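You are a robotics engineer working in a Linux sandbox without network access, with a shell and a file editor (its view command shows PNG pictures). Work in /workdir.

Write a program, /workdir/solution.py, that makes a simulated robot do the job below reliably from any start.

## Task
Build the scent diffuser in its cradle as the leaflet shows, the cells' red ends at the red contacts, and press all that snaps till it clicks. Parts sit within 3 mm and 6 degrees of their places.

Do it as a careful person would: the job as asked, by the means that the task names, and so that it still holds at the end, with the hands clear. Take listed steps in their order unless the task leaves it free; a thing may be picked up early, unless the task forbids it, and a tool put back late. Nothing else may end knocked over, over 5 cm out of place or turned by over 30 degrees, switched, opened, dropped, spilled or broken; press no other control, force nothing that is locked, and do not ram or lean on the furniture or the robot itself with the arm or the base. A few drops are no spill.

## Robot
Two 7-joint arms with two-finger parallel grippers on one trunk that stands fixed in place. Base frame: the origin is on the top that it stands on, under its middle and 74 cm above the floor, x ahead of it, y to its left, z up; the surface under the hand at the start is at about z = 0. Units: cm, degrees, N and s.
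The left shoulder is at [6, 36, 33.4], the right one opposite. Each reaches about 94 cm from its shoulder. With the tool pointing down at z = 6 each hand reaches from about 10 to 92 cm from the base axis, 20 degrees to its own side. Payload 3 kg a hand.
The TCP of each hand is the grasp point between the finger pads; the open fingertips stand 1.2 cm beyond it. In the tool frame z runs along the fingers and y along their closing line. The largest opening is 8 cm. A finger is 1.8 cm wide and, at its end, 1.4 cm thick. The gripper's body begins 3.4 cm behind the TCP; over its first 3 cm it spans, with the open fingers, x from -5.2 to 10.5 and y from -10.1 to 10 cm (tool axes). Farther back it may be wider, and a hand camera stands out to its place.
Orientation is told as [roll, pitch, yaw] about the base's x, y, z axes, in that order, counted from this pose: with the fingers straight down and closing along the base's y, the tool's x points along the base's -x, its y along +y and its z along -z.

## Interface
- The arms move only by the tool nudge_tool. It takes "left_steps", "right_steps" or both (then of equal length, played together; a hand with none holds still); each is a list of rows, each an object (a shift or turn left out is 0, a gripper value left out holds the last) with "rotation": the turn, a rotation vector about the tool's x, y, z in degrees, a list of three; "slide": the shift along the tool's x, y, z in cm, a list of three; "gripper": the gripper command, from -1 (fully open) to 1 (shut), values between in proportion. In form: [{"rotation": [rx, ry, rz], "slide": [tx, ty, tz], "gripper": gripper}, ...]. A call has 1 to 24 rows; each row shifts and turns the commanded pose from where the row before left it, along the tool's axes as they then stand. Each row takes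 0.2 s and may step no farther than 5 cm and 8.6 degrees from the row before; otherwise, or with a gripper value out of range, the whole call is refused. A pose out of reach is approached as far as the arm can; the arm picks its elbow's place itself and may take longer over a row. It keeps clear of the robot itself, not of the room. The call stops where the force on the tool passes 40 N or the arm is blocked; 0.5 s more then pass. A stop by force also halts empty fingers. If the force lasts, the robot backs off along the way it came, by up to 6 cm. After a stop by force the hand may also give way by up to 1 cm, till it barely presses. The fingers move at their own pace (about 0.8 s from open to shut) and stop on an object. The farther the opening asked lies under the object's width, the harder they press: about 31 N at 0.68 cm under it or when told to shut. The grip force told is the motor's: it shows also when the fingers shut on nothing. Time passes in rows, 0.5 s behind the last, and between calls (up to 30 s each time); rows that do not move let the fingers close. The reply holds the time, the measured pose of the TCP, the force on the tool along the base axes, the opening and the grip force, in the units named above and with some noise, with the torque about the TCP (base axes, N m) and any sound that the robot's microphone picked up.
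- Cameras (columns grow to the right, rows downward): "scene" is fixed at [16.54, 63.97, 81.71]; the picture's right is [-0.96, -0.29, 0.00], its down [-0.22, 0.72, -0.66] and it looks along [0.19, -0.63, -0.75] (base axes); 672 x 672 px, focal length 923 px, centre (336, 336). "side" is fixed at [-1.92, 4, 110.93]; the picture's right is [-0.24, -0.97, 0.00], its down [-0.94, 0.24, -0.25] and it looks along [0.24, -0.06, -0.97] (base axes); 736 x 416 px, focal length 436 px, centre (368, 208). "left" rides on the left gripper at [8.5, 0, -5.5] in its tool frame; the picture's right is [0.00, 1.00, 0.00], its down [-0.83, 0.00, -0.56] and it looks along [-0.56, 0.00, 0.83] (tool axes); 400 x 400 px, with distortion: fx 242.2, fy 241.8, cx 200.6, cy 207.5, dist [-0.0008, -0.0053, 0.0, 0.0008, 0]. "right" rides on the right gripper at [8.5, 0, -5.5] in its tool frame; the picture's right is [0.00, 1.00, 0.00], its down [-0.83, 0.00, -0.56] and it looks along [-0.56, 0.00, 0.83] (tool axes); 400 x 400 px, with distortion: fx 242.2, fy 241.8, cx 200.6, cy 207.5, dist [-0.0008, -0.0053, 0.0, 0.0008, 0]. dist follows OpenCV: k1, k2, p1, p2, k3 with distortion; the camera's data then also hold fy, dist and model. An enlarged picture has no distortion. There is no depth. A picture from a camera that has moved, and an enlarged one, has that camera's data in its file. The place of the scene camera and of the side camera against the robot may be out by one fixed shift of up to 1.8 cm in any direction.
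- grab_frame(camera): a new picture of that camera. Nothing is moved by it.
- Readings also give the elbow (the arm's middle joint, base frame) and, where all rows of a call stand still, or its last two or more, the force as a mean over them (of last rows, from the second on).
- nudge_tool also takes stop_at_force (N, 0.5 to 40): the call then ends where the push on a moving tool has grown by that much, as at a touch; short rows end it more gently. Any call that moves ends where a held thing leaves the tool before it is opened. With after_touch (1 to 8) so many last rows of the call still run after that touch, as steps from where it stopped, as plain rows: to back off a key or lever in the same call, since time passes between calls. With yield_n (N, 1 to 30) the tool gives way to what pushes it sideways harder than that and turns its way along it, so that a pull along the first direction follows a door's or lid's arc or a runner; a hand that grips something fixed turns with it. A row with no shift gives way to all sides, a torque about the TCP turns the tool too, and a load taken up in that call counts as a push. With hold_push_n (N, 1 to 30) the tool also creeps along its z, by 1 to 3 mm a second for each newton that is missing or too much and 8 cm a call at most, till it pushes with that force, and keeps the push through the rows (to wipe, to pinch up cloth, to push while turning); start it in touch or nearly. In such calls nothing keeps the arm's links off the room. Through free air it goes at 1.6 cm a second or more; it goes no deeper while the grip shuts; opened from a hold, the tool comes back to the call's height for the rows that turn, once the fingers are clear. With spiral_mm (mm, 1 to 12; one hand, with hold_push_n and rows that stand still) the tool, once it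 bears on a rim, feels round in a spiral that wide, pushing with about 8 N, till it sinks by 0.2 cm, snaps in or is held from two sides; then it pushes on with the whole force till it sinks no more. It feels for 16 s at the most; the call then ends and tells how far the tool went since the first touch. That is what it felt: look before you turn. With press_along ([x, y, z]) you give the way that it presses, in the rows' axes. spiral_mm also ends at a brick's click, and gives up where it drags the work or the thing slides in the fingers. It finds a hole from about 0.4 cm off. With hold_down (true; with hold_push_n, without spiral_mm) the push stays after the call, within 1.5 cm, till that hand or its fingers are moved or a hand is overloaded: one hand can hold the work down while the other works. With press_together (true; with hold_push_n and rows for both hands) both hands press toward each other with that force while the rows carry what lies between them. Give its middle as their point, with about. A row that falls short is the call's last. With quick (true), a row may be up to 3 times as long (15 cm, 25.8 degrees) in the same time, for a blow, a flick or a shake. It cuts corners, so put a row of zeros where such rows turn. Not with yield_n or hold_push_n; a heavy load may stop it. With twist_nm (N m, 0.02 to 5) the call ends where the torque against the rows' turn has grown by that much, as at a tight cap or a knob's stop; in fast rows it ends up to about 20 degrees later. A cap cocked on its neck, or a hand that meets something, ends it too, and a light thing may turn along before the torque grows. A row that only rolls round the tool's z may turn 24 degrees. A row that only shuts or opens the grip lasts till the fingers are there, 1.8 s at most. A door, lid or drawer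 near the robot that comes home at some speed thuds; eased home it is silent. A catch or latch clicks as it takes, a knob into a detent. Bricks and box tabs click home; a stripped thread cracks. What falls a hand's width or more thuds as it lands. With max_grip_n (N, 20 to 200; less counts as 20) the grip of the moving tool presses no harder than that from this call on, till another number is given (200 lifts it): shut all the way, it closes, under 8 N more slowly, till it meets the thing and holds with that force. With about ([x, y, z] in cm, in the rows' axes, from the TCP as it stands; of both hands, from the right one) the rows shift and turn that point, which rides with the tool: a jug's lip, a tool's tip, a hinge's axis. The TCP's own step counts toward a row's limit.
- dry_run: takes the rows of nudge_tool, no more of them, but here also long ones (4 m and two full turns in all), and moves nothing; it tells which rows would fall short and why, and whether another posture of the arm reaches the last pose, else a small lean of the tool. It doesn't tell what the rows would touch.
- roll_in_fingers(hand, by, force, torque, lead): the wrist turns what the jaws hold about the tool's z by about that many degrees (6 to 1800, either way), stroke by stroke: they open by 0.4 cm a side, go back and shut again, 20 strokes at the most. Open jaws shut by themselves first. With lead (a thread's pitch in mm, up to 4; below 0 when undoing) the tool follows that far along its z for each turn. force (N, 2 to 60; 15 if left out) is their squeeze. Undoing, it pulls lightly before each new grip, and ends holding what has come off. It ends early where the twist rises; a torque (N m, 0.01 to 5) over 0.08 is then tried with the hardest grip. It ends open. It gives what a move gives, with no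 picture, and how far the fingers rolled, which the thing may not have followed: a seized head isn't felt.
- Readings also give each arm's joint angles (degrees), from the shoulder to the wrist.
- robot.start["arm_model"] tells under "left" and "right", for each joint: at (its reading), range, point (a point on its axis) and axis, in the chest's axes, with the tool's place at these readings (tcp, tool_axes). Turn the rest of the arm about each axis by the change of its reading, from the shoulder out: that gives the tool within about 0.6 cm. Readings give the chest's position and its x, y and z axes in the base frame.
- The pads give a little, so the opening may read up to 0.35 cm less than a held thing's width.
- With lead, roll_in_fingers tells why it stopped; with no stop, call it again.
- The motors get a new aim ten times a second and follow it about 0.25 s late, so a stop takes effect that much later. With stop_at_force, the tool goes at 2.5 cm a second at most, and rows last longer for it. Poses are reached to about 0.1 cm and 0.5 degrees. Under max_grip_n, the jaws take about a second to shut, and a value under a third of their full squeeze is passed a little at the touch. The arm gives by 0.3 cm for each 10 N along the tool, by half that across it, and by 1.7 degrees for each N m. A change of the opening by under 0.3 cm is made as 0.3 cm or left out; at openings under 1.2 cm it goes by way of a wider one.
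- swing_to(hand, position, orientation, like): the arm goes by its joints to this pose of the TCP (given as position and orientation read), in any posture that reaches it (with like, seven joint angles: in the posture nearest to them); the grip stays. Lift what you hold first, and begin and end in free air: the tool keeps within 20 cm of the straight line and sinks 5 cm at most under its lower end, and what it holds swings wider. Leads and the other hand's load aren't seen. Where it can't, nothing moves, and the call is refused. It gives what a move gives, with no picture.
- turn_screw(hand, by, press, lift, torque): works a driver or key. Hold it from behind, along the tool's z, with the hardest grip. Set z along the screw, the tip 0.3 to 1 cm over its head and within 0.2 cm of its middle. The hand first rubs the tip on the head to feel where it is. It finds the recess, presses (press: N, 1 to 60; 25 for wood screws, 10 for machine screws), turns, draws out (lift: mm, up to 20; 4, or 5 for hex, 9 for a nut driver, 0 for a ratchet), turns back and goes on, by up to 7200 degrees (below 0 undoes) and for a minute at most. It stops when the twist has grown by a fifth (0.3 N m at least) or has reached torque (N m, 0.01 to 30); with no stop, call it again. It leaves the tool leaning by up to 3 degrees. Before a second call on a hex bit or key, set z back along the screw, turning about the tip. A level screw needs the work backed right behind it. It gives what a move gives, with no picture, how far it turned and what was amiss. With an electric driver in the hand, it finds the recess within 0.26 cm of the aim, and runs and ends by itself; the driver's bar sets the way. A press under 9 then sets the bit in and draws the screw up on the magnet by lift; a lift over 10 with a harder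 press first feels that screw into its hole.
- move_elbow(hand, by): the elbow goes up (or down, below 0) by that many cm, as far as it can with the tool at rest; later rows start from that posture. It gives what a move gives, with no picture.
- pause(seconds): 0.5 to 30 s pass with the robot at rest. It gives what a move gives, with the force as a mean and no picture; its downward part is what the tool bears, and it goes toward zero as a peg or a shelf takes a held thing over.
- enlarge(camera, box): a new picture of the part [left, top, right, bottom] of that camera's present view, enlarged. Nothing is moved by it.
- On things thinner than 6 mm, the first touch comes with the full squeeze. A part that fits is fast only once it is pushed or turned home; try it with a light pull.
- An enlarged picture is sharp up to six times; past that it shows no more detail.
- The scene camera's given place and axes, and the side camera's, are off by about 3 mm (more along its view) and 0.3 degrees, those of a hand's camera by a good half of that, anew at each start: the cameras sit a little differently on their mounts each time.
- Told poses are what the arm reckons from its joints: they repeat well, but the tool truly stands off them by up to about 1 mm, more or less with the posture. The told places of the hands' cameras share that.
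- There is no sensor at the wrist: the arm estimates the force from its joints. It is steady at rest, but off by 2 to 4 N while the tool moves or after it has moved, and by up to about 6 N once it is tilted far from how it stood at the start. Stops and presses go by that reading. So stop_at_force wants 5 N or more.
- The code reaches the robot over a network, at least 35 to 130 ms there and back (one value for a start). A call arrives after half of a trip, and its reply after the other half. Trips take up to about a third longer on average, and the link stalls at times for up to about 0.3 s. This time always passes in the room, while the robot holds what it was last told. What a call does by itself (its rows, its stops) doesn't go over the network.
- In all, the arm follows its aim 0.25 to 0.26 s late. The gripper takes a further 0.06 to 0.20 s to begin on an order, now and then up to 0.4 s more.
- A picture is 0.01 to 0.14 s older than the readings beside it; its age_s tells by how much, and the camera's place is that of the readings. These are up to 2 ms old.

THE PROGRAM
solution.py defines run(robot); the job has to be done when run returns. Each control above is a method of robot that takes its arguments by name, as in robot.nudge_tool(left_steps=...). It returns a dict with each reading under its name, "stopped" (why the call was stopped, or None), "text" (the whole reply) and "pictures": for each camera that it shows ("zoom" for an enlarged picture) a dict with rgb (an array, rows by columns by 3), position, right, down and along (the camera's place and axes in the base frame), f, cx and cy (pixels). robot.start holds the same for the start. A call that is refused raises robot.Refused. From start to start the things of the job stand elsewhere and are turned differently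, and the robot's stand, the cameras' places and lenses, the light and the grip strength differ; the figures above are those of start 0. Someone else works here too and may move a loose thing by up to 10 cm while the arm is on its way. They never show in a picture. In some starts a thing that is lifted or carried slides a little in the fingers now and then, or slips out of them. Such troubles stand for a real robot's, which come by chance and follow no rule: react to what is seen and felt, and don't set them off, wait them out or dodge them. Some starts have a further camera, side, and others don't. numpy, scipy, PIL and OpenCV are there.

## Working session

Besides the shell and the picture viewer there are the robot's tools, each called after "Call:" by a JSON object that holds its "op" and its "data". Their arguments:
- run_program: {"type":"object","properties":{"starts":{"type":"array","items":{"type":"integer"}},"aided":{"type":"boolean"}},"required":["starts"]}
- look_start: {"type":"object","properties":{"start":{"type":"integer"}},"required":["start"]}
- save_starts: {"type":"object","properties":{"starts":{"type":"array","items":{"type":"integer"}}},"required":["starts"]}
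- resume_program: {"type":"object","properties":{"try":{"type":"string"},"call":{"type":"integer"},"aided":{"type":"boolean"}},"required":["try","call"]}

Start 0 reads:
time_s: 0.0
left_position: [54.05, 18.51, 26.85]
left_orientation: [0.0, 0.0, 0.0]
left_wrist_force: [0.0, 0.0, 0.0]
left_wrist_torque: [0.0, 0.0, 0.0]
left_gripper_width: 8.01
left_grasp_force: 0.0
left_joint angles: [15.0, -1.7, 5.0, 130.6, 0.2, 51.1, 19.9]
left_elbow: [12.82, 33.39, 65.2]
right_position: [48.54, -35.9, 28.8]
right_orientation: [0.0, 0.0, 0.0]
right_wrist_force: [0.0, 0.0, 0.0]
right_wrist_torque: [0.0, 0.0, 0.0]
right_gripper_width: 8.01
right_grasp_force: 0.0
right_joint angles: [-0.6, -18.0, 0.7, 145.0, 0.3, 53.0, -0.1]
right_elbow: [4.1, -35.91, 66.01]
chest position: [0.01, -0.01, 33.39]
chest axes: [[1.0, 0.0004, 0.0], [-0.0004, 1.0, 0.0], [0.0, 0.0, 1.0]]
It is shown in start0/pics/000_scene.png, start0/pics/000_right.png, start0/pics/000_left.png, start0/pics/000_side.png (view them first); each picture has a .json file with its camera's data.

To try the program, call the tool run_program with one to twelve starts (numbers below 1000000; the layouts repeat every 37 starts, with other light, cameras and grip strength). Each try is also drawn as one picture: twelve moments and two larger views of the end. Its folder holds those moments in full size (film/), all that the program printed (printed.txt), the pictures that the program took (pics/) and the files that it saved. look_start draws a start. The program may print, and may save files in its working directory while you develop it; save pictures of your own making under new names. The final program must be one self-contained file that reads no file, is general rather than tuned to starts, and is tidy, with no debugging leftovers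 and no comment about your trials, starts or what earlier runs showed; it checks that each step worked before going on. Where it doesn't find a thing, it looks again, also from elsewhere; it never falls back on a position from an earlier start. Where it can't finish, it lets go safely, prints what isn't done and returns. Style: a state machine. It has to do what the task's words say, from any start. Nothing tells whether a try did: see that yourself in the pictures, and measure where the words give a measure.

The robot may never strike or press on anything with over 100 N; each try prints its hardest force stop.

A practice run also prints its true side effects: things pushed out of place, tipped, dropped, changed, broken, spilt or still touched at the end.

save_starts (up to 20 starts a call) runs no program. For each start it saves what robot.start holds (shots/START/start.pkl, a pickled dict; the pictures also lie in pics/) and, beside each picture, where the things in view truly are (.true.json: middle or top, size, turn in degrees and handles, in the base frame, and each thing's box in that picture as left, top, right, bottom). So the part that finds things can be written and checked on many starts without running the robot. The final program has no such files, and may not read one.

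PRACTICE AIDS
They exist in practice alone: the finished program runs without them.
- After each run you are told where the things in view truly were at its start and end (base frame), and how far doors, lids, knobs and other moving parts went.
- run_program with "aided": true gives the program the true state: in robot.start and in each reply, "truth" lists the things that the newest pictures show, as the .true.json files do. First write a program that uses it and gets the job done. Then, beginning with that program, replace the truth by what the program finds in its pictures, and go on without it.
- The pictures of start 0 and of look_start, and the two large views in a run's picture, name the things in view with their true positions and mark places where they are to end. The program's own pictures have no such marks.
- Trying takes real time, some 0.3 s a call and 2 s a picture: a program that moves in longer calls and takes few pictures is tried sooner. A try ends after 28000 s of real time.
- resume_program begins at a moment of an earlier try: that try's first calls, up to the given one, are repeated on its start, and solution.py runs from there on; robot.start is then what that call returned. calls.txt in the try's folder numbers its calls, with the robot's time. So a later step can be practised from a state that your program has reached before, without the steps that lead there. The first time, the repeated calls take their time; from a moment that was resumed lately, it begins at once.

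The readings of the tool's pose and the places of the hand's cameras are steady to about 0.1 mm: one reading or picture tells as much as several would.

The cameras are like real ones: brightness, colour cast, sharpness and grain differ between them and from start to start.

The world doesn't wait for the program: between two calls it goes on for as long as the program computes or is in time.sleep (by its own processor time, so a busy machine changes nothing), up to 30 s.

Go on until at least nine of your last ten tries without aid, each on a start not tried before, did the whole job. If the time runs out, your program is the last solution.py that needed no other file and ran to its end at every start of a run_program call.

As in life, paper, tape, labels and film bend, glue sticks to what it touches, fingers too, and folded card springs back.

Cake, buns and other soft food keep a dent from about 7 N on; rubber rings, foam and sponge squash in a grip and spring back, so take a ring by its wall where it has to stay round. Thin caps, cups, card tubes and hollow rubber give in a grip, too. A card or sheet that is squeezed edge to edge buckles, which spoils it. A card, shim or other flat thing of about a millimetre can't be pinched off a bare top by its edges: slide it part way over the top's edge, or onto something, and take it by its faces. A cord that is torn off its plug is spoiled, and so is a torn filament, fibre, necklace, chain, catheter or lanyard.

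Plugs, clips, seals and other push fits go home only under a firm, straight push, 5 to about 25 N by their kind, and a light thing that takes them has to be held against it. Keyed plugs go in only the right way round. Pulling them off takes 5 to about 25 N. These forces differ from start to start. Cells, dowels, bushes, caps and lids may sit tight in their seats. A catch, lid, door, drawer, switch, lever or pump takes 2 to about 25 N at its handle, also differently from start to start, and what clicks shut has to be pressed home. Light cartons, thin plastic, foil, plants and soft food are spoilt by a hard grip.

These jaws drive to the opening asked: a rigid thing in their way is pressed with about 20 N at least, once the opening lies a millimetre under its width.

```bash
cd /workdir; ls -laR . | head -50; cat start0/pics/*.json; nproc; free -g; python3 -V
```

```text
.:
total 16
drwxr-xr-x  4 agent agent 4096 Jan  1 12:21 .
drwxr-xr-x 22 root  root  4096 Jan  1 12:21 ..
drwxr-xr-x  2 agent agent 4096 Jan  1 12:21 pics
drwxr-xr-x  3 agent agent 4096 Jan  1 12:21 start0

./pics:
total 8
drwxr-xr-x 2 agent agent 4096 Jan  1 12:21 .
drwxr-xr-x 4 agent agent 4096 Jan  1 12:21 ..

./start0:
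total 12
drwxr-xr-x 3 agent agent 4096 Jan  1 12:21 .
drwxr-xr-x 4 agent agent 4096 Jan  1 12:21 ..
drwxr-xr-x 2 agent agent 4096 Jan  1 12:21 pics

./start0/pics:
total 1600
drwxr-xr-x 2 agent agent   4096 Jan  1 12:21 .
drwxr-xr-x 3 agent agent   4096 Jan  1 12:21 ..
-rw-r--r-- 1 agent agent    268 Jan  1  1970 000_left.json
-rw-r--r-- 1 agent agent 263067 Jan  1  1970 000_left.png
-rw-r--r-- 1 agent agent    265 Jan  1  1970 000_right.json
-rw-r--r-- 1 agent agent 186137 Jan  1  1970 000_right.png
-rw-r--r-- 1 agent agent    195 Jan  1  1970 000_scene.json
-rw-r--r-- 1 agent agent 693690 Jan  1  1970 000_scene.png
-rw-r--r-- 1 agent agent    191 Jan  1  1970 000_side.json
-rw-r--r-- 1 agent agent 461104 Jan  1  1970 000_side.png
{"position": [45.52, 18.47, 32.24], "right": [0.0002, 1.0, 0.0009], "down": [0.8277, -0.0006, 0.5611], "along": [0.5611, 0.0006, -0.8278], "f": 242.2, "cx": 200.6, "cy": 207.5, "fy": 241.8, "dist": [-0.0008, -0.0053, 0.0, 0.0008, 0], "model": "radial", "age_s": 0.069}{"position": [39.96, -35.9, 34.27], "right": [-0.0002, 1.0, 0.0002], "down": [0.8276, 0.0, 0.5614], "along": [0.5614, 0.0003, -0.8276], "f": 242.2, "cx": 200.6, "cy": 207.5, "fy": 241.8, "dist": [-0.0008, -0.0053, 0.0, 0.0008, 0], "model": "radial", "age_s": 0.083}{"position": [16.54, 63.97, 81.71], "right": [-0.956, -0.2932, 0.0], "down": [-0.2194, 0.7155, -0.6633], "along": [0.1945, -0.6341, -0.7484], "f": 923.2, "cx": 336.0, "cy": 336.0, "age_s": 0.093}{"position": [-1.92, 4.0, 110.93], "right": [-0.243, -0.97, 0.0], "down": [-0.9403, 0.2356, -0.2457], "along": [0.2383, -0.0597, -0.9694], "f": 436.1, "cx": 368.0, "cy": 208.0, "age_s": 0.08}2
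               total        used        free      shared  buff/cache   available
Mem:               3           0           3           0           0           3
Swap:              0           0           0
Python 3.13.15
```

View /workdir/start0/pics/000_scene.png

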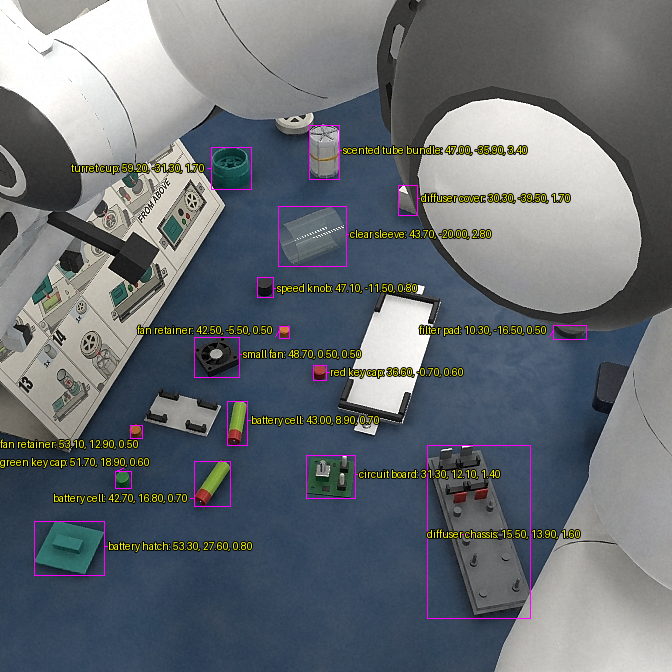

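View /workdir/start0/pics/000_right.png

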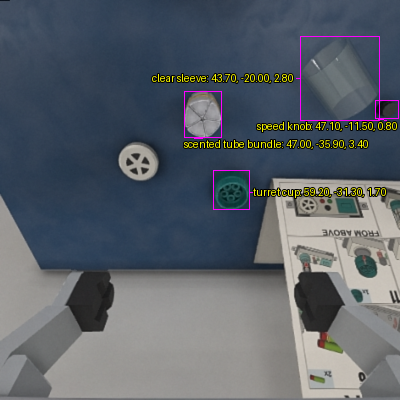

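View /workdir/start0/pics/000_left.png

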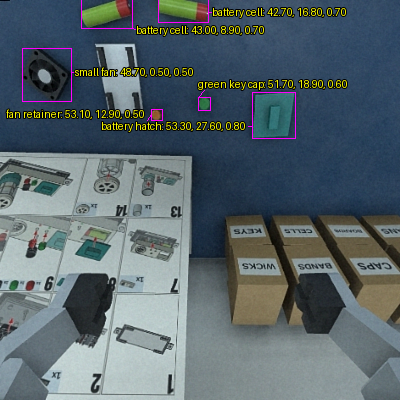

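View /workdir/start0/pics/000_side.png

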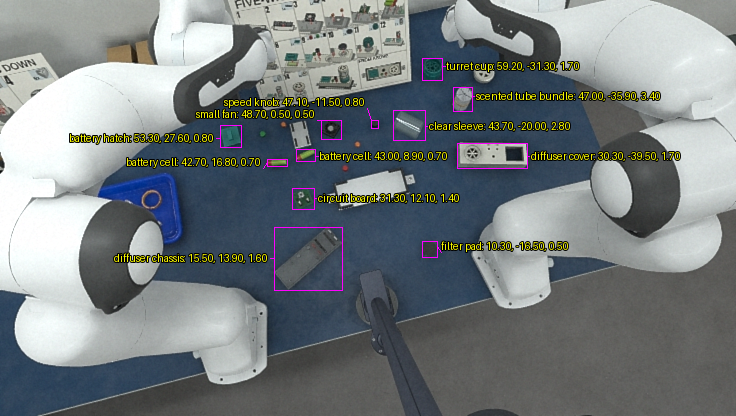

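Call:
{"op": "save_starts", "data": {"starts": [0,1,2,3,4,5,6,7,8,9,10,11,12,13,14,15,16,17,18,19]}}

```text
shots/0: start.pkl, pics/000_scene.true.json, pics/000_right.true.json, pics/000_left.true.json, pics/000_side.true.json
shots/1: start.pkl, pics/000_scene.true.json, pics/000_right.true.json, pics/000_left.true.json, pics/000_side.true.json
shots/2: start.pkl, pics/000_scene.true.json, pics/000_right.true.json, pics/000_left.true.json, pics/000_side.true.json
shots/3: start.pkl, pics/000_scene.true.json, pics/000_right.true.json, pics/000_left.true.json, pics/000_side.true.json
shots/4: start.pkl, pics/000_scene.true.json, pics/000_right.true.json, pics/000_left.true.json, pics/000_side.true.json
shots/5: start.pkl, pics/000_scene.true.json, pics/000_right.true.json, pics/000_left.true.json, pics/000_side.true.json
shots/6: start.pkl, pics/000_scene.true.json, pics/000_right.true.json, pics/000_left.true.json, pics/000_side.true.json
shots/7: start.pkl, pics/000_scene.true.json, pics/000_right.true.json, pics/000_left.true.json, pics/000_side.true.json
shots/8: start.pkl, pics/000_scene.true.json, pics/000_right.true.json, pics/000_left.true.json, pics/000_side.true.json
shots/9: start.pkl, pics/000_scene.true.json, pics/000_right.true.json, pics/000_left.true.json, pics/000_side.true.json
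shots/10: start.pkl, pics/000_scene.true.json, pics/000_right.true.json, pics/000_left.true.json, pics/000_side.true.json
shots/11: start.pkl, pics/000_scene.true.json, pics/000_right.true.json, pics/000_left.true.json, pics/000_side.true.json
shots/12: start.pkl, pics/000_scene.true.json, pics/000_right.true.json, pics/000_left.true.json, pics/000_side.true.json
shots/13: start.pkl, pics/000_scene.true.json, pics/000_right.true.json, pics/000_left.true.json, pics/000_side.true.json
shots/14: start.pkl, pics/000_scene.true.json, pics/000_right.true.json, pics/000_left.true.json, pics/000_side.true.json
shots/15: start.pkl, pics/000_scene.true.json, pics/000_right.true.json, pics/000_left.true.json, pics/000_side.true.json
shots/16: start.pkl, pics/000_scene.true.json, pics/000_right.true.json, pics/000_left.true.json, pics/000_side.true.json
shots/17: start.pkl, pics/000_scene.true.json, pics/000_right.true.json, pics/000_left.true.json, pics/000_side.true.json
shots/18: start.pkl, pics/000_scene.true.json, pics/000_right.true.json, pics/000_left.true.json, pics/000_side.true.json
shots/19: start.pkl, pics/000_scene.true.json, pics/000_right.true.json, pics/000_left.true.json, pics/000_side.true.json
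```

```bash
cd /workdir; ls -R shots/0; python3 -c "
import pickle
s=pickle.load(open('shots/0/start.pkl','rb'))
for k,v in s.items():
    if k!='pictures': print(k,v)
for k,v in s['pictures'].items(): print(k,{a:(b.shape if hasattr(b,'shape') else b) for a,b in v.items()})
"; cat shots/0/pics/*side.true.json; pip list 2>/dev/null; which gcc g++ cc
```

```text
shots/0:
pics
start.pkl

shots/0/pics:
000_left.json
000_left.png
000_left.true.json
000_right.json
000_right.png
000_right.true.json
000_scene.json
000_scene.png
000_scene.true.json
000_side.json
000_side.png
000_side.true.json
stopped None
text time_s: 0.0
left_position: [54.05, 18.51, 26.85]
left_orientation: [0.0, 0.0, 0.0]
left_wrist_force: [0.0, 0.0, 0.0]
left_wrist_torque: [0.0, 0.0, 0.0]
left_gripper_width: 8.01
left_grasp_force: 0.0
left_joint angles: [15.0, -1.7, 5.0, 130.6, 0.2, 51.1, 19.9]
left_elbow: [12.82, 33.39, 65.2]
right_position: [48.54, -35.9, 28.8]
right_orientation: [0.0, 0.0, 0.0]
right_wrist_force: [0.0, 0.0, 0.0]
right_wrist_torque: [0.0, 0.0, 0.0]
right_gripper_width: 8.01
right_grasp_force: 0.0
right_joint angles: [-0.6, -18.0, 0.7, 145.0, 0.3, 53.0, -0.1]
right_elbow: [4.1, -35.91, 66.01]
chest position: [0.01, -0.01, 33.39]
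chest axes: [[1.0, 0.0004, 0.0], [-0.0004, 1.0, 0.0], [0.0, 0.0, 1.0]]
time_s 0.0
left_position [54.05, 18.51, 26.85]
left_orientation [0.0, 0.0, 0.0]
left_wrist_force [0.0, 0.0, 0.0]
left_wrist_torque [0.0, 0.0, 0.0]
left_gripper_width 8.01
left_grasp_force 0.0
left_joint angles [15.0, -1.7, 5.0, 130.6, 0.2, 51.1, 19.9]
left_elbow [12.82, 33.39, 65.2]
right_position [48.54, -35.9, 28.8]
right_orientation [0.0, 0.0, 0.0]
right_wrist_force [0.0, 0.0, 0.0]
right_wrist_torque [0.0, 0.0, 0.0]
right_gripper_width 8.01
right_grasp_force 0.0
right_joint angles [-0.6, -18.0, 0.7, 145.0, 0.3, 53.0, -0.1]
right_elbow [4.1, -35.91, 66.01]
chest position [0.01, -0.01, 33.39]
chest axes [[1.0, 0.0004, 0.0], [-0.0004, 1.0, 0.0], [0.0, 0.0, 1.0]]
arm_model {'left': {'at': [15.03, -1.75, 4.96, 130.61, 0.15, 51.14, 19.88], 'range': [[-164.0, 164.0], [-99.0, 99.0], [-164.0, 164.0], [6.0, 174.0], [-164.0, 164.0], [-33.0, 179.0], [-209.0, 119.0]], 'point': [[6.0, 36.0, 0.0], [6.0, 36.0, 0.0], [5.07, 36.25, 31.59], [12.82, 33.43, 31.84], [45.79, 21.48, 14.16], [45.79, 21.48, 14.16], [54.07, 18.49, 3.46]], 'axis': [[0.0, 0.0, -1.0], [0.2593, 0.9658, 0.0], [0.0294, -0.0079, -0.9995], [0.3419, 0.9397, 0.0026], [-0.7322, 0.2646, 0.6276], [0.3403, 0.9403, 0.0006], [0.0, -0.0006, 1.0]], 'slides': [False, False, False, False, False, False, False], 'tcp': [54.07, 18.5, -6.54], 'tool_axes': [[-1.0, 0.0002, 0.0], [0.0002, 1.0, 0.0006], [0.0, 0.0006, -1.0]]}, 'right': {'at': [-0.59, -18.01, 0.69, 144.99, 0.27, 53.02, -0.12], 'range': [[-164.0, 164.0], [-99.0, 99.0], [-164.0, 164.0], [6.0, 174.0], [-164.0, 164.0], [-33.0, 179.0], [-209.0, 119.0]], 'point': [[6.0, -36.0, 0.0], [6.0, -36.0, 0.0], [-3.77, -35.9, 30.05], [4.07, -35.88, 32.61], [39.71, -35.9, 16.1], [39.71, -35.9, 16.1], [48.51, -35.92, 5.4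]], 'axis': [[0.0, 0.0, 1.0], [0.0104, 0.9999, 0.0], [-0.3092, 0.0032, 0.951], [-0.001, 1.0, -0.0037], [0.7989, -0.0014, -0.6015], [0.0018, 1.0, 0.0], [0.0001, 0.0, -1.0]], 'slides': [False, False, False, False, False, False, False], 'tcp': [48.52, -35.92, -4.6], 'tool_axes': [[-1.0, -0.0004, -0.0001], [-0.0004, 1.0, 0.0], [0.0001, 0.0, -1.0]]}}
scene {'position': (3,), 'right': (3,), 'down': (3,), 'along': (3,), 'f': 923.2, 'cx': 336.0, 'cy': 336.0, 'age_s': 0.093, 'rgb': (672, 672, 3)}
right {'position': (3,), 'right': (3,), 'down': (3,), 'along': (3,), 'f': 242.2, 'cx': 200.6, 'cy': 207.5, 'fy': 241.8, 'dist': (5,), 'model': 'radial', 'age_s': 0.083, 'rgb': (400, 400, 3)}
left {'position': (3,), 'right': (3,), 'down': (3,), 'along': (3,), 'f': 242.2, 'cx': 200.6, 'cy': 207.5, 'fy': 241.8, 'dist': (5,), 'model': 'radial', 'age_s': 0.069, 'rgb': (400, 400, 3)}
side {'position': (3,), 'right': (3,), 'down': (3,), 'along': (3,), 'f': 436.1, 'cx': 368.0, 'cy': 208.0, 'age_s': 0.08, 'rgb': (416, 736, 3)}
{"time_s": 0.0, "things": [{"name": "diffuser chassis", "centre": [15.5, 13.9, 1.6], "size": [17.6, 5.8, 3.1], "yaw": 118.0, "tilt": 0, "foot_top_z": [0.0, 3.1], "box": [274, 227, 342, 290]}, {"name": "small fan", "centre": [48.7, 0.5, 0.5], "size": [4.0, 4.0, 1.0], "yaw": 138.0, "tilt": 0, "foot_top_z": [0.0, 1.0], "box": [321, 120, 341, 139]}, {"name": "circuit board", "centre": [31.3, 12.1, 1.4], "size": [4.4, 4.6, 2.8], "yaw": -80.0, "tilt": 0, "foot_top_z": [0.0, 2.8], "box": [292, 188, 314, 209]}, {"name": "filter pad", "centre": [10.3, -16.5, 0.5], "size": [4.0, 4.0, 0.9], "yaw": -90.0, "tilt": 0, "foot_top_z": [0.0, 0.9], "box": [422, 241, 437, 257]}, {"name": "scented tube bundle", "centre": [47.0, -35.9, 3.4], "size": [4.0, 4.1, 6.8], "yaw": 119.0, "tilt": 180, "foot_top_z":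 [0.0, 6.8], "box": [453, 87, 472, 111]}, {"name": "fan retainer", "centre": [42.5, -5.5, 0.5], "size": [1.2, 1.2, 0.9], "yaw": -101.0, "tilt": 0, "foot_top_z": [0.0, 0.9]}, {"name": "fan retainer", "centre": [53.1, 12.9, 0.5], "size": [1.2, 1.2, 0.9], "yaw": -128.0, "tilt": 0, "foot_top_z": [0.0, 0.9]}, {"name": "battery cell", "centre": [43.0, 8.9, 0.7], "size": [5.0, 1.4, 1.4], "yaw": 102.0, "tilt": 0, "foot_top_z": [0.0, 1.4], "box": [296, 149, 315, 161]}, {"name": "battery cell", "centre": [42.7, 16.8, 0.7], "size": [5.0, 1.4, 1.4], "yaw": 81.0, "tilt": 0, "foot_top_z": [0.0, 1.4], "box": [267, 159, 287, 166]}, {"name": "diffuser cover", "centre": [30.3, -39.5, 1.7], "size": [17.6, 5.8, 3.4], "yaw": 75.0, "tilt": 0, "foot_top_z": [0.0, 3.4], "box": [457, 143, 527, 168]}, {"name": "battery hatch", "centre": [53.3, 27.6, 0.8], "size": [5.3, 4.7, 1.6], "yaw": -177.0, "tilt": 0, "foot_top_z": [0.0, 1.6], "box": [220, 125, 241, 147]}, {"name": "speed knob", "centre": [47.1, -11.5, 0.8], "size": [1.9, 1.9, 1.5], "yaw": -176.0, "tilt": 0, "foot_top_z": [0.0, 1.5], "box": [371, 120, 378, 128]}, {"name": "green key cap", "centre": [51.7, 18.9, 0.6], "size": [1.4, 1.4, 1.1], "yaw": -67.0, "tilt": 0, "foot_top_z": [0.0, 1.1]}, {"name": "red key cap", "centre": [36.6, -0.7, 0.6], "size": [1.4, 1.4, 1.1], "yaw": 150.0, "tilt": 0, "foot_top_z": [0.0, 1.1]}, {"name": "turret cup", "centre": [59.2, -31.3, 1.7], "size": [5.5, 5.5, 3.3], "yaw": 145.0, "tilt": 0, "foot_top_z": [0.0, 3.3], "box": [422, 58, 442, 80]}, {"name": "clear sleeve", "centre": [43.7, -20.0, 2.8], "size": [5.6, 5.6, 6.8], "yaw": -44.0, "tilt": 90, "foot_top_z": [0.0, 5.6], "box": [393, 110, 425, 140]}]}which: no gcc in (/usr/local/sbin:/usr/local/bin:/usr/sbin:/usr/bin:/sbin:/bin)
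which: no g++ in (/usr/local/sbin:/usr/local/bin:/usr/sbin:/usr/bin:/sbin:/bin)
which: no cc in (/usr/local/sbin:/usr/local/bin:/usr/sbin:/usr/bin:/sbin:/bin)
```

Call:
{"op": "save_starts", "data": {"starts": [20,21,22,23,24,25,26,27,28,29,30,31,32,33,34,35,36]}}

```text
shots/20: start.pkl, pics/000_scene.true.json, pics/000_right.true.json, pics/000_left.true.json, pics/000_side.true.json
shots/21: start.pkl, pics/000_scene.true.json, pics/000_right.true.json, pics/000_left.true.json, pics/000_side.true.json
shots/22: start.pkl, pics/000_scene.true.json, pics/000_right.true.json, pics/000_left.true.json, pics/000_side.true.json
shots/23: start.pkl, pics/000_scene.true.json, pics/000_right.true.json, pics/000_left.true.json, pics/000_side.true.json
shots/24: start.pkl, pics/000_scene.true.json, pics/000_right.true.json, pics/000_left.true.json, pics/000_side.true.json
shots/25: start.pkl, pics/000_scene.true.json, pics/000_right.true.json, pics/000_left.true.json, pics/000_side.true.json
shots/26: start.pkl, pics/000_scene.true.json, pics/000_right.true.json, pics/000_left.true.json, pics/000_side.true.json
shots/27: start.pkl, pics/000_scene.true.json, pics/000_right.true.json, pics/000_left.true.json, pics/000_side.true.json
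shots/28: start.pkl, pics/000_scene.true.json, pics/000_right.true.json, pics/000_left.true.json, pics/000_side.true.json
shots/29: start.pkl, pics/000_scene.true.json, pics/000_right.true.json, pics/000_left.true.json, pics/000_side.true.json
shots/30: start.pkl, pics/000_scene.true.json, pics/000_right.true.json, pics/000_left.true.json, pics/000_side.true.json
shots/31: start.pkl, pics/000_scene.true.json, pics/000_right.true.json, pics/000_left.true.json, pics/000_side.true.json
shots/32: start.pkl, pics/000_scene.true.json, pics/000_right.true.json, pics/000_left.true.json, pics/000_side.true.json
shots/33: start.pkl, pics/000_scene.true.json, pics/000_right.true.json, pics/000_left.true.json, pics/000_side.true.json
shots/34: start.pkl, pics/000_scene.true.json, pics/000_right.true.json, pics/000_left.true.json, pics/000_side.true.json
shots/35: start.pkl, pics/000_scene.true.json, pics/000_right.true.json, pics/000_left.true.json, pics/000_side.true.json
shots/36: start.pkl, pics/000_scene.true.json, pics/000_right.true.json, pics/000_left.true.json, pics/000_side.true.json
```

```bash
cd /workdir; python3 -c "
import json,glob
for s in range(37):
    th={}
    for f in glob.glob(f'shots/{s}/pics/*.true.json'):
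        for t in json.load(open(f))['things']:
            th[(t['name'],tuple(t['centre']))]=t
    if s<4:
      print(s)
      for k in sorted(th): print('  ',{a:b for a,b in th[k].items() if a!='box'})
    else: print(s,len(th))
"; python3 -c "
import sys,pkgutil
print([m.name for m in pkgutil.iter_modules() if 'site-packages' in str(m.module_finder)])
import cv2,scipy,numpy; print(cv2.__version__,scipy.__version__,numpy.__version__)"; lscpu | head -40
```

```text
0
   {'name': 'battery cell', 'centre': [42.7, 16.8, 0.7], 'size': [5.0, 1.4, 1.4], 'yaw': 81.0, 'tilt': 0, 'foot_top_z': [0.0, 1.4]}
   {'name': 'battery cell', 'centre': [43.0, 8.9, 0.7], 'size': [5.0, 1.4, 1.4], 'yaw': 102.0, 'tilt': 0, 'foot_top_z': [0.0, 1.4]}
   {'name': 'battery hatch', 'centre': [53.3, 27.6, 0.8], 'size': [5.3, 4.7, 1.6], 'yaw': -177.0, 'tilt': 0, 'foot_top_z': [0.0, 1.6]}
   {'name': 'circuit board', 'centre': [31.3, 12.1, 1.4], 'size': [4.4, 4.6, 2.8], 'yaw': -80.0, 'tilt': 0, 'foot_top_z': [0.0, 2.8]}
   {'name': 'clear sleeve', 'centre': [43.7, -20.0, 2.8], 'size': [5.6, 5.6, 6.8], 'yaw': -44.0, 'tilt': 90, 'foot_top_z': [0.0, 5.6]}
   {'name': 'diffuser chassis', 'centre': [15.5, 13.9, 1.6], 'size': [17.6, 5.8, 3.1], 'yaw': 118.0, 'tilt': 0, 'foot_top_z': [0.0, 3.1]}
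   {'name': 'diffuser cover', 'centre': [30.3, -39.5, 1.7], 'size': [17.6, 5.8, 3.4], 'yaw': 75.0, 'tilt': 0, 'foot_top_z': [0.0, 3.4]}
   {'name': 'fan retainer', 'centre': [42.5, -5.5, 0.5], 'size': [1.2, 1.2, 0.9], 'yaw': -101.0, 'tilt': 0, 'foot_top_z': [0.0, 0.9]}
   {'name': 'fan retainer', 'centre': [53.1, 12.9, 0.5], 'size': [1.2, 1.2, 0.9], 'yaw': -128.0, 'tilt': 0, 'foot_top_z': [0.0, 0.9]}
   {'name': 'filter pad', 'centre': [10.3, -16.5, 0.5], 'size': [4.0, 4.0, 0.9], 'yaw': -90.0, 'tilt': 0, 'foot_top_z': [0.0, 0.9]}
   {'name': 'green key cap', 'centre': [51.7, 18.9, 0.6], 'size': [1.4, 1.4, 1.1], 'yaw': -67.0, 'tilt': 0, 'foot_top_z': [0.0, 1.1]}
   {'name': 'red key cap', 'centre': [36.6, -0.7, 0.6], 'size': [1.4, 1.4, 1.1], 'yaw': 150.0, 'tilt': 0, 'foot_top_z': [0.0, 1.1]}
   {'name': 'scented tube bundle', 'centre': [47.0, -35.9, 3.4], 'size': [4.0, 4.1, 6.8], 'yaw': 119.0, 'tilt': 180, 'foot_top_z': [0.0, 6.8]}
   {'name': 'small fan', 'centre': [48.7, 0.5, 0.5], 'size': [4.0, 4.0, 1.0], 'yaw': 138.0, 'tilt': 0, 'foot_top_z': [0.0, 1.0]}
   {'name': 'speed knob', 'centre': [47.1, -11.5, 0.8], 'size': [1.9, 1.9, 1.5], 'yaw': -176.0, 'tilt': 0, 'foot_top_z': [0.0, 1.5]}
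   {'name': 'turret cup', 'centre': [59.2, -31.3, 1.7], 'size': [5.5, 5.5, 3.3], 'yaw': 145.0, 'tilt': 0, 'foot_top_z': [0.0, 3.3]}
1
   {'name': 'battery cell', 'centre': [33.6, -24.9, 0.7], 'size': [5.0, 1.4, 1.4], 'yaw': -125.0, 'tilt': 0, 'foot_top_z': [0.0, 1.4]}
   {'name': 'battery cell', 'centre': [45.6, -37.2, 0.7], 'size': [5.0, 1.4, 1.4], 'yaw': -169.0, 'tilt': 0, 'foot_top_z': [0.0, 1.4]}
   {'name': 'battery hatch', 'centre': [59.9, -14.6, 0.8], 'size': [5.3, 4.7, 1.6], 'yaw': 32.0, 'tilt': 0, 'foot_top_z': [0.0, 1.6]}
   {'name': 'circuit board', 'centre': [50.1, -23.3, 1.4], 'size': [4.4, 4.6, 2.8], 'yaw': -69.0, 'tilt': 0, 'foot_top_z': [0.0, 2.8]}
   {'name': 'clear sleeve', 'centre': [34.9, -68.1, 2.8], 'size': [5.6, 5.6, 6.8], 'yaw': 90.0, 'tilt': 90, 'foot_top_z': [0.0, 5.6]}
   {'name': 'diffuser chassis', 'centre': [18.2, -15.2, 1.6], 'size': [17.6, 5.8, 3.1], 'yaw': 14.0, 'tilt': 0, 'foot_top_z': [0.0, 3.1]}
   {'name': 'diffuser cover', 'centre': [12.0, -64.2, 1.7], 'size': [17.6, 5.8, 3.4], 'yaw': -6.0, 'tilt': 0, 'foot_top_z': [0.0, 3.4]}
   {'name': 'fan retainer', 'centre': [32.3, -34.2, 0.5], 'size': [1.2, 1.2, 0.9], 'yaw': 114.0, 'tilt': 0, 'foot_top_z': [0.0, 0.9]}
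   {'name': 'fan retainer', 'centre': [44.2, -46.9, 0.5], 'size': [1.2, 1.2, 0.9], 'yaw': -12.0, 'tilt': 0, 'foot_top_z': [0.0, 0.9]}
   {'name': 'filter pad', 'centre': [44.8, -69.8, 0.5], 'size': [4.0, 4.0, 0.9], 'yaw': -24.0, 'tilt': 0, 'foot_top_z': [0.0, 0.9]}
   {'name': 'green key cap', 'centre': [44.5, -13.4, 0.6], 'size': [1.4, 1.4, 1.1], 'yaw': -141.0, 'tilt': 0, 'foot_top_z': [0.0, 1.1]}
   {'name': 'red key cap', 'centre': [18.4, -47.8, 0.6], 'size': [1.4, 1.4, 1.1], 'yaw': -83.0, 'tilt': 0, 'foot_top_z': [0.0, 1.1]}
   {'name': 'scented tube bundle', 'centre': [29.8, -83.6, 3.4], 'size': [4.0, 4.1, 6.8], 'yaw': 64.0, 'tilt': 180, 'foot_top_z': [0.0, 6.8]}
   {'name': 'small fan', 'centre': [38.2, -41.3, 0.5], 'size': [4.0, 4.0, 1.0], 'yaw': 14.0, 'tilt': 0, 'foot_top_z': [0.0, 1.0]}
   {'name': 'speed knob', 'centre': [38.8, -52.4, 0.8], 'size': [1.9, 1.9, 1.5], 'yaw': -37.0, 'tilt': 0, 'foot_top_z': [0.0, 1.5]}
   {'name': 'turret cup', 'centre': [48.8, -52.7, 1.7], 'size': [5.5, 5.5, 3.3], 'yaw': -91.0, 'tilt': 0, 'foot_top_z': [0.0, 3.3]}
2
   {'name': 'battery cell', 'centre': [42.2, -2.7, 0.7], 'size': [5.0, 1.4, 1.4], 'yaw': 62.0, 'tilt': 0, 'foot_top_z': [0.0, 1.4]}
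   {'name': 'battery cell', 'centre': [46.8, 12.6, 0.7], 'size': [5.0, 1.4, 1.4], 'yaw': -122.0, 'tilt': 0, 'foot_top_z': [0.0, 1.4]}
   {'name': 'battery hatch', 'centre': [3.6, 15.4, 0.8], 'size': [5.3, 4.7, 1.6], 'yaw': 5.0, 'tilt': 0, 'foot_top_z': [0.0, 1.6]}
   {'name': 'circuit board', 'centre': [41.1, 34.3, 1.4], 'size': [4.4, 4.6, 2.8], 'yaw': 114.0, 'tilt': 0, 'foot_top_z': [0.0, 2.8]}
   {'name': 'clear sleeve', 'centre': [42.6, -13.3, 2.8], 'size': [5.6, 5.6, 6.8], 'yaw': 109.0, 'tilt': 90, 'foot_top_z': [0.0, 5.6]}
   {'name': 'diffuser chassis', 'centre': [32.4, 31.6, 1.6], 'size': [17.6, 5.8, 3.1], 'yaw': -98.0, 'tilt': 0, 'foot_top_z': [0.0, 3.1]}
   {'name': 'diffuser cover', 'centre': [14.0, 4.1, 1.7], 'size': [17.6, 5.8, 3.4], 'yaw': -84.0, 'tilt': 0, 'foot_top_z': [0.0, 3.4]}
   {'name': 'fan retainer', 'centre': [32.3, 10.1, 0.5], 'size': [1.2, 1.2, 0.9], 'yaw': -18.0, 'tilt': 0, 'foot_top_z': [0.0, 0.9]}
   {'name': 'fan retainer', 'centre': [34.9, 0.3, 0.5], 'size': [1.2, 1.2, 0.9], 'yaw': 117.0, 'tilt': 0, 'foot_top_z': [0.0, 0.9]}
   {'name': 'filter pad', 'centre': [29.6, -11.4, 0.5], 'size': [4.0, 4.0, 0.9], 'yaw': 29.0, 'tilt': 0, 'foot_top_z': [0.0, 0.9]}
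   {'name': 'green key cap', 'centre': [31.1, 3.2, 0.6], 'size': [1.4, 1.4, 1.1], 'yaw': 3.0, 'tilt': 0, 'foot_top_z': [0.0, 1.1]}
   {'name': 'red key cap', 'centre': [19.7, -16.4, 0.6], 'size': [1.4, 1.4, 1.1], 'yaw': 5.0, 'tilt': 0, 'foot_top_z': [0.0, 1.1]}
   {'name': 'scented tube bundle', 'centre': [31.4, -25.4, 3.4], 'size': [4.0, 4.1, 6.8], 'yaw': 108.0, 'tilt': 180, 'foot_top_z': [0.0, 6.8]}
   {'name': 'small fan', 'centre': [42.1, 5.5, 0.5], 'size': [4.0, 4.0, 1.0], 'yaw': 0.0, 'tilt': 0, 'foot_top_z': [0.0, 1.0]}
   {'name': 'speed knob', 'centre': [11.2, -15.2, 0.8], 'size': [1.9, 1.9, 1.5], 'yaw': 25.0, 'tilt': 0, 'foot_top_z': [0.0, 1.5]}
   {'name': 'turret cup', 'centre': [20.5, -34.4, 1.7], 'size': [5.5, 5.5, 3.3], 'yaw': -90.0, 'tilt': 0, 'foot_top_z': [0.0, 3.3]}
3
   {'name': 'battery cell', 'centre': [37.8, -39.2, 0.7], 'size': [5.0, 1.4, 1.4], 'yaw': 111.0, 'tilt': 0, 'foot_top_z': [0.0, 1.4]}
   {'name': 'battery cell', 'centre': [48.2, -37.3, 0.7], 'size': [5.0, 1.4, 1.4], 'yaw': -42.0, 'tilt': 0, 'foot_top_z': [0.0, 1.4]}
   {'name': 'battery hatch', 'centre': [16.6, -49.7, 0.8], 'size': [5.3, 4.7, 1.6], 'yaw': -156.0, 'tilt': 0, 'foot_top_z': [0.0, 1.6]}
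   {'name': 'circuit board', 'centre': [46.2, -24.1, 1.4], 'size': [4.4, 4.6, 2.8], 'yaw': 41.0, 'tilt': 0, 'foot_top_z': [0.0, 2.8]}
   {'name': 'clear sleeve', 'centre': [21.8, -83.7, 2.8], 'size': [5.6, 5.6, 6.8], 'yaw': 55.0, 'tilt': 90, 'foot_top_z': [0.0, 5.6]}
   {'name': 'diffuser chassis', 'centre': [21.4, -19.1, 1.6], 'size': [17.6, 5.8, 3.1], 'yaw': -148.0, 'tilt': 0, 'foot_top_z': [0.0, 3.1]}
   {'name': 'diffuser cover', 'centre': [16.1, -67.8, 1.7], 'size': [17.6, 5.8, 3.4], 'yaw': -114.0, 'tilt': 0, 'foot_top_z': [0.0, 3.4]}
   {'name': 'fan retainer', 'centre': [33.0, -11.2, 0.5], 'size': [1.2, 1.2, 0.9], 'yaw': 11.0, 'tilt': 0, 'foot_top_z': [0.0, 0.9]}
   {'name': 'fan retainer', 'centre': [38.2, -51.5, 0.5], 'size': [1.2, 1.2, 0.9], 'yaw': -98.0, 'tilt': 0, 'foot_top_z': [0.0, 0.9]}
   {'name': 'filter pad', 'centre': [43.7, -47.3, 0.5], 'size': [4.0, 4.0, 0.9], 'yaw': 65.0, 'tilt': 0, 'foot_top_z': [0.0, 0.9]}
   {'name': 'green key cap', 'centre': [28.7, -30.6, 0.6], 'size': [1.4, 1.4, 1.1], 'yaw': -139.0, 'tilt': 0, 'foot_top_z': [0.0, 1.1]}
   {'name': 'red key cap', 'centre': [51.9, -54.3, 0.6], 'size': [1.4, 1.4, 1.1], 'yaw': -9.0, 'tilt': 0, 'foot_top_z': [0.0, 1.1]}
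   {'name': 'scented tube bundle', 'centre': [43.8, -81.0, 3.4], 'size': [4.0, 4.1, 6.8], 'yaw': 80.0, 'tilt': 180, 'foot_top_z': [0.0, 6.8]}
   {'name': 'small fan', 'centre': [37.8, -30.2, 0.5], 'size': [4.0, 4.0, 1.0], 'yaw': -146.0, 'tilt': 0, 'foot_top_z': [0.0, 1.0]}
   {'name': 'speed knob', 'centre': [52.2, -47.4, 0.8], 'size': [1.9, 1.9, 1.5], 'yaw': -73.0, 'tilt': 0, 'foot_top_z': [0.0, 1.5]}
   {'name': 'turret cup', 'centre': [57.8, -79.1, 1.7], 'size': [5.5, 5.5, 3.3], 'yaw': -90.0, 'tilt': 0, 'foot_top_z': [0.0, 3.3]}
4 16
5 16
6 16
7 16
8 16
9 16
10 16
11 16
12 16
13 16
14 16
15 16
16 16
17 16
18 16
19 16
20 16
21 16
22 16
23 16
24 16
25 16
26 16
27 16
28 16
29 16
30 16
31 16
32 16
33 16
34 16
35 16
36 16
['OpenGL', 'PIL', 'absl', 'etils', 'fsspec', 'glfw', 'importlib_resources', 'mujoco', 'numpy', 'scipy', 'typing_extensions', 'zipp']
4.12.0 1.16.1 2.3.5bash: lscpu: command not found
```

```bash
cd /workdir; mkdir -p tmp; cat > tmp/mont.py <<'E'
import sys,cv2,numpy as np,os
def mont(files,cols,w=None,out='tmp/m.png'):
    ims=[cv2.imread(f) if isinstance(f,str) else f for f in files]
    ims=[i if i is not None else np.zeros((10,10,3),np.uint8) for i in ims]
    if w: ims=[cv2.resize(i,(w,int(i.shape[0]*w/i.shape[1])),interpolation=cv2.INTER_AREA if w<i.shape[1] else cv2.INTER_CUBIC) for i in ims]
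    H=max(i.shape[0] for i in ims);W=max(i.shape[1] for i in ims)
    rows=(len(ims)+cols-1)//cols
    M=np.zeros((rows*H,cols*W,3),np.uint8)
    for k,i in enumerate(ims):
        M[k//cols*H:k//cols*H+i.shape[0],k%cols*W:k%cols*W+i.shape[1]]=i
    cv2.imwrite(out,M)
if __name__=='__main__':
    mont(sys.argv[3:],int(sys.argv[1]),int(sys.argv[2]) or None)
E
python3 tmp/mont.py 4 480 shots/{1,2,3,4,5,6,7,8,9,10,11,12}/pics/000_scene.png; cp tmp/m.png tmp/m1.png;  python3 tmp/mont.py 3 640 shots/{1,2,3,4,5,6,7,8,9,10,11,12}/pics/000_side.png
```

```text
(no output)
```

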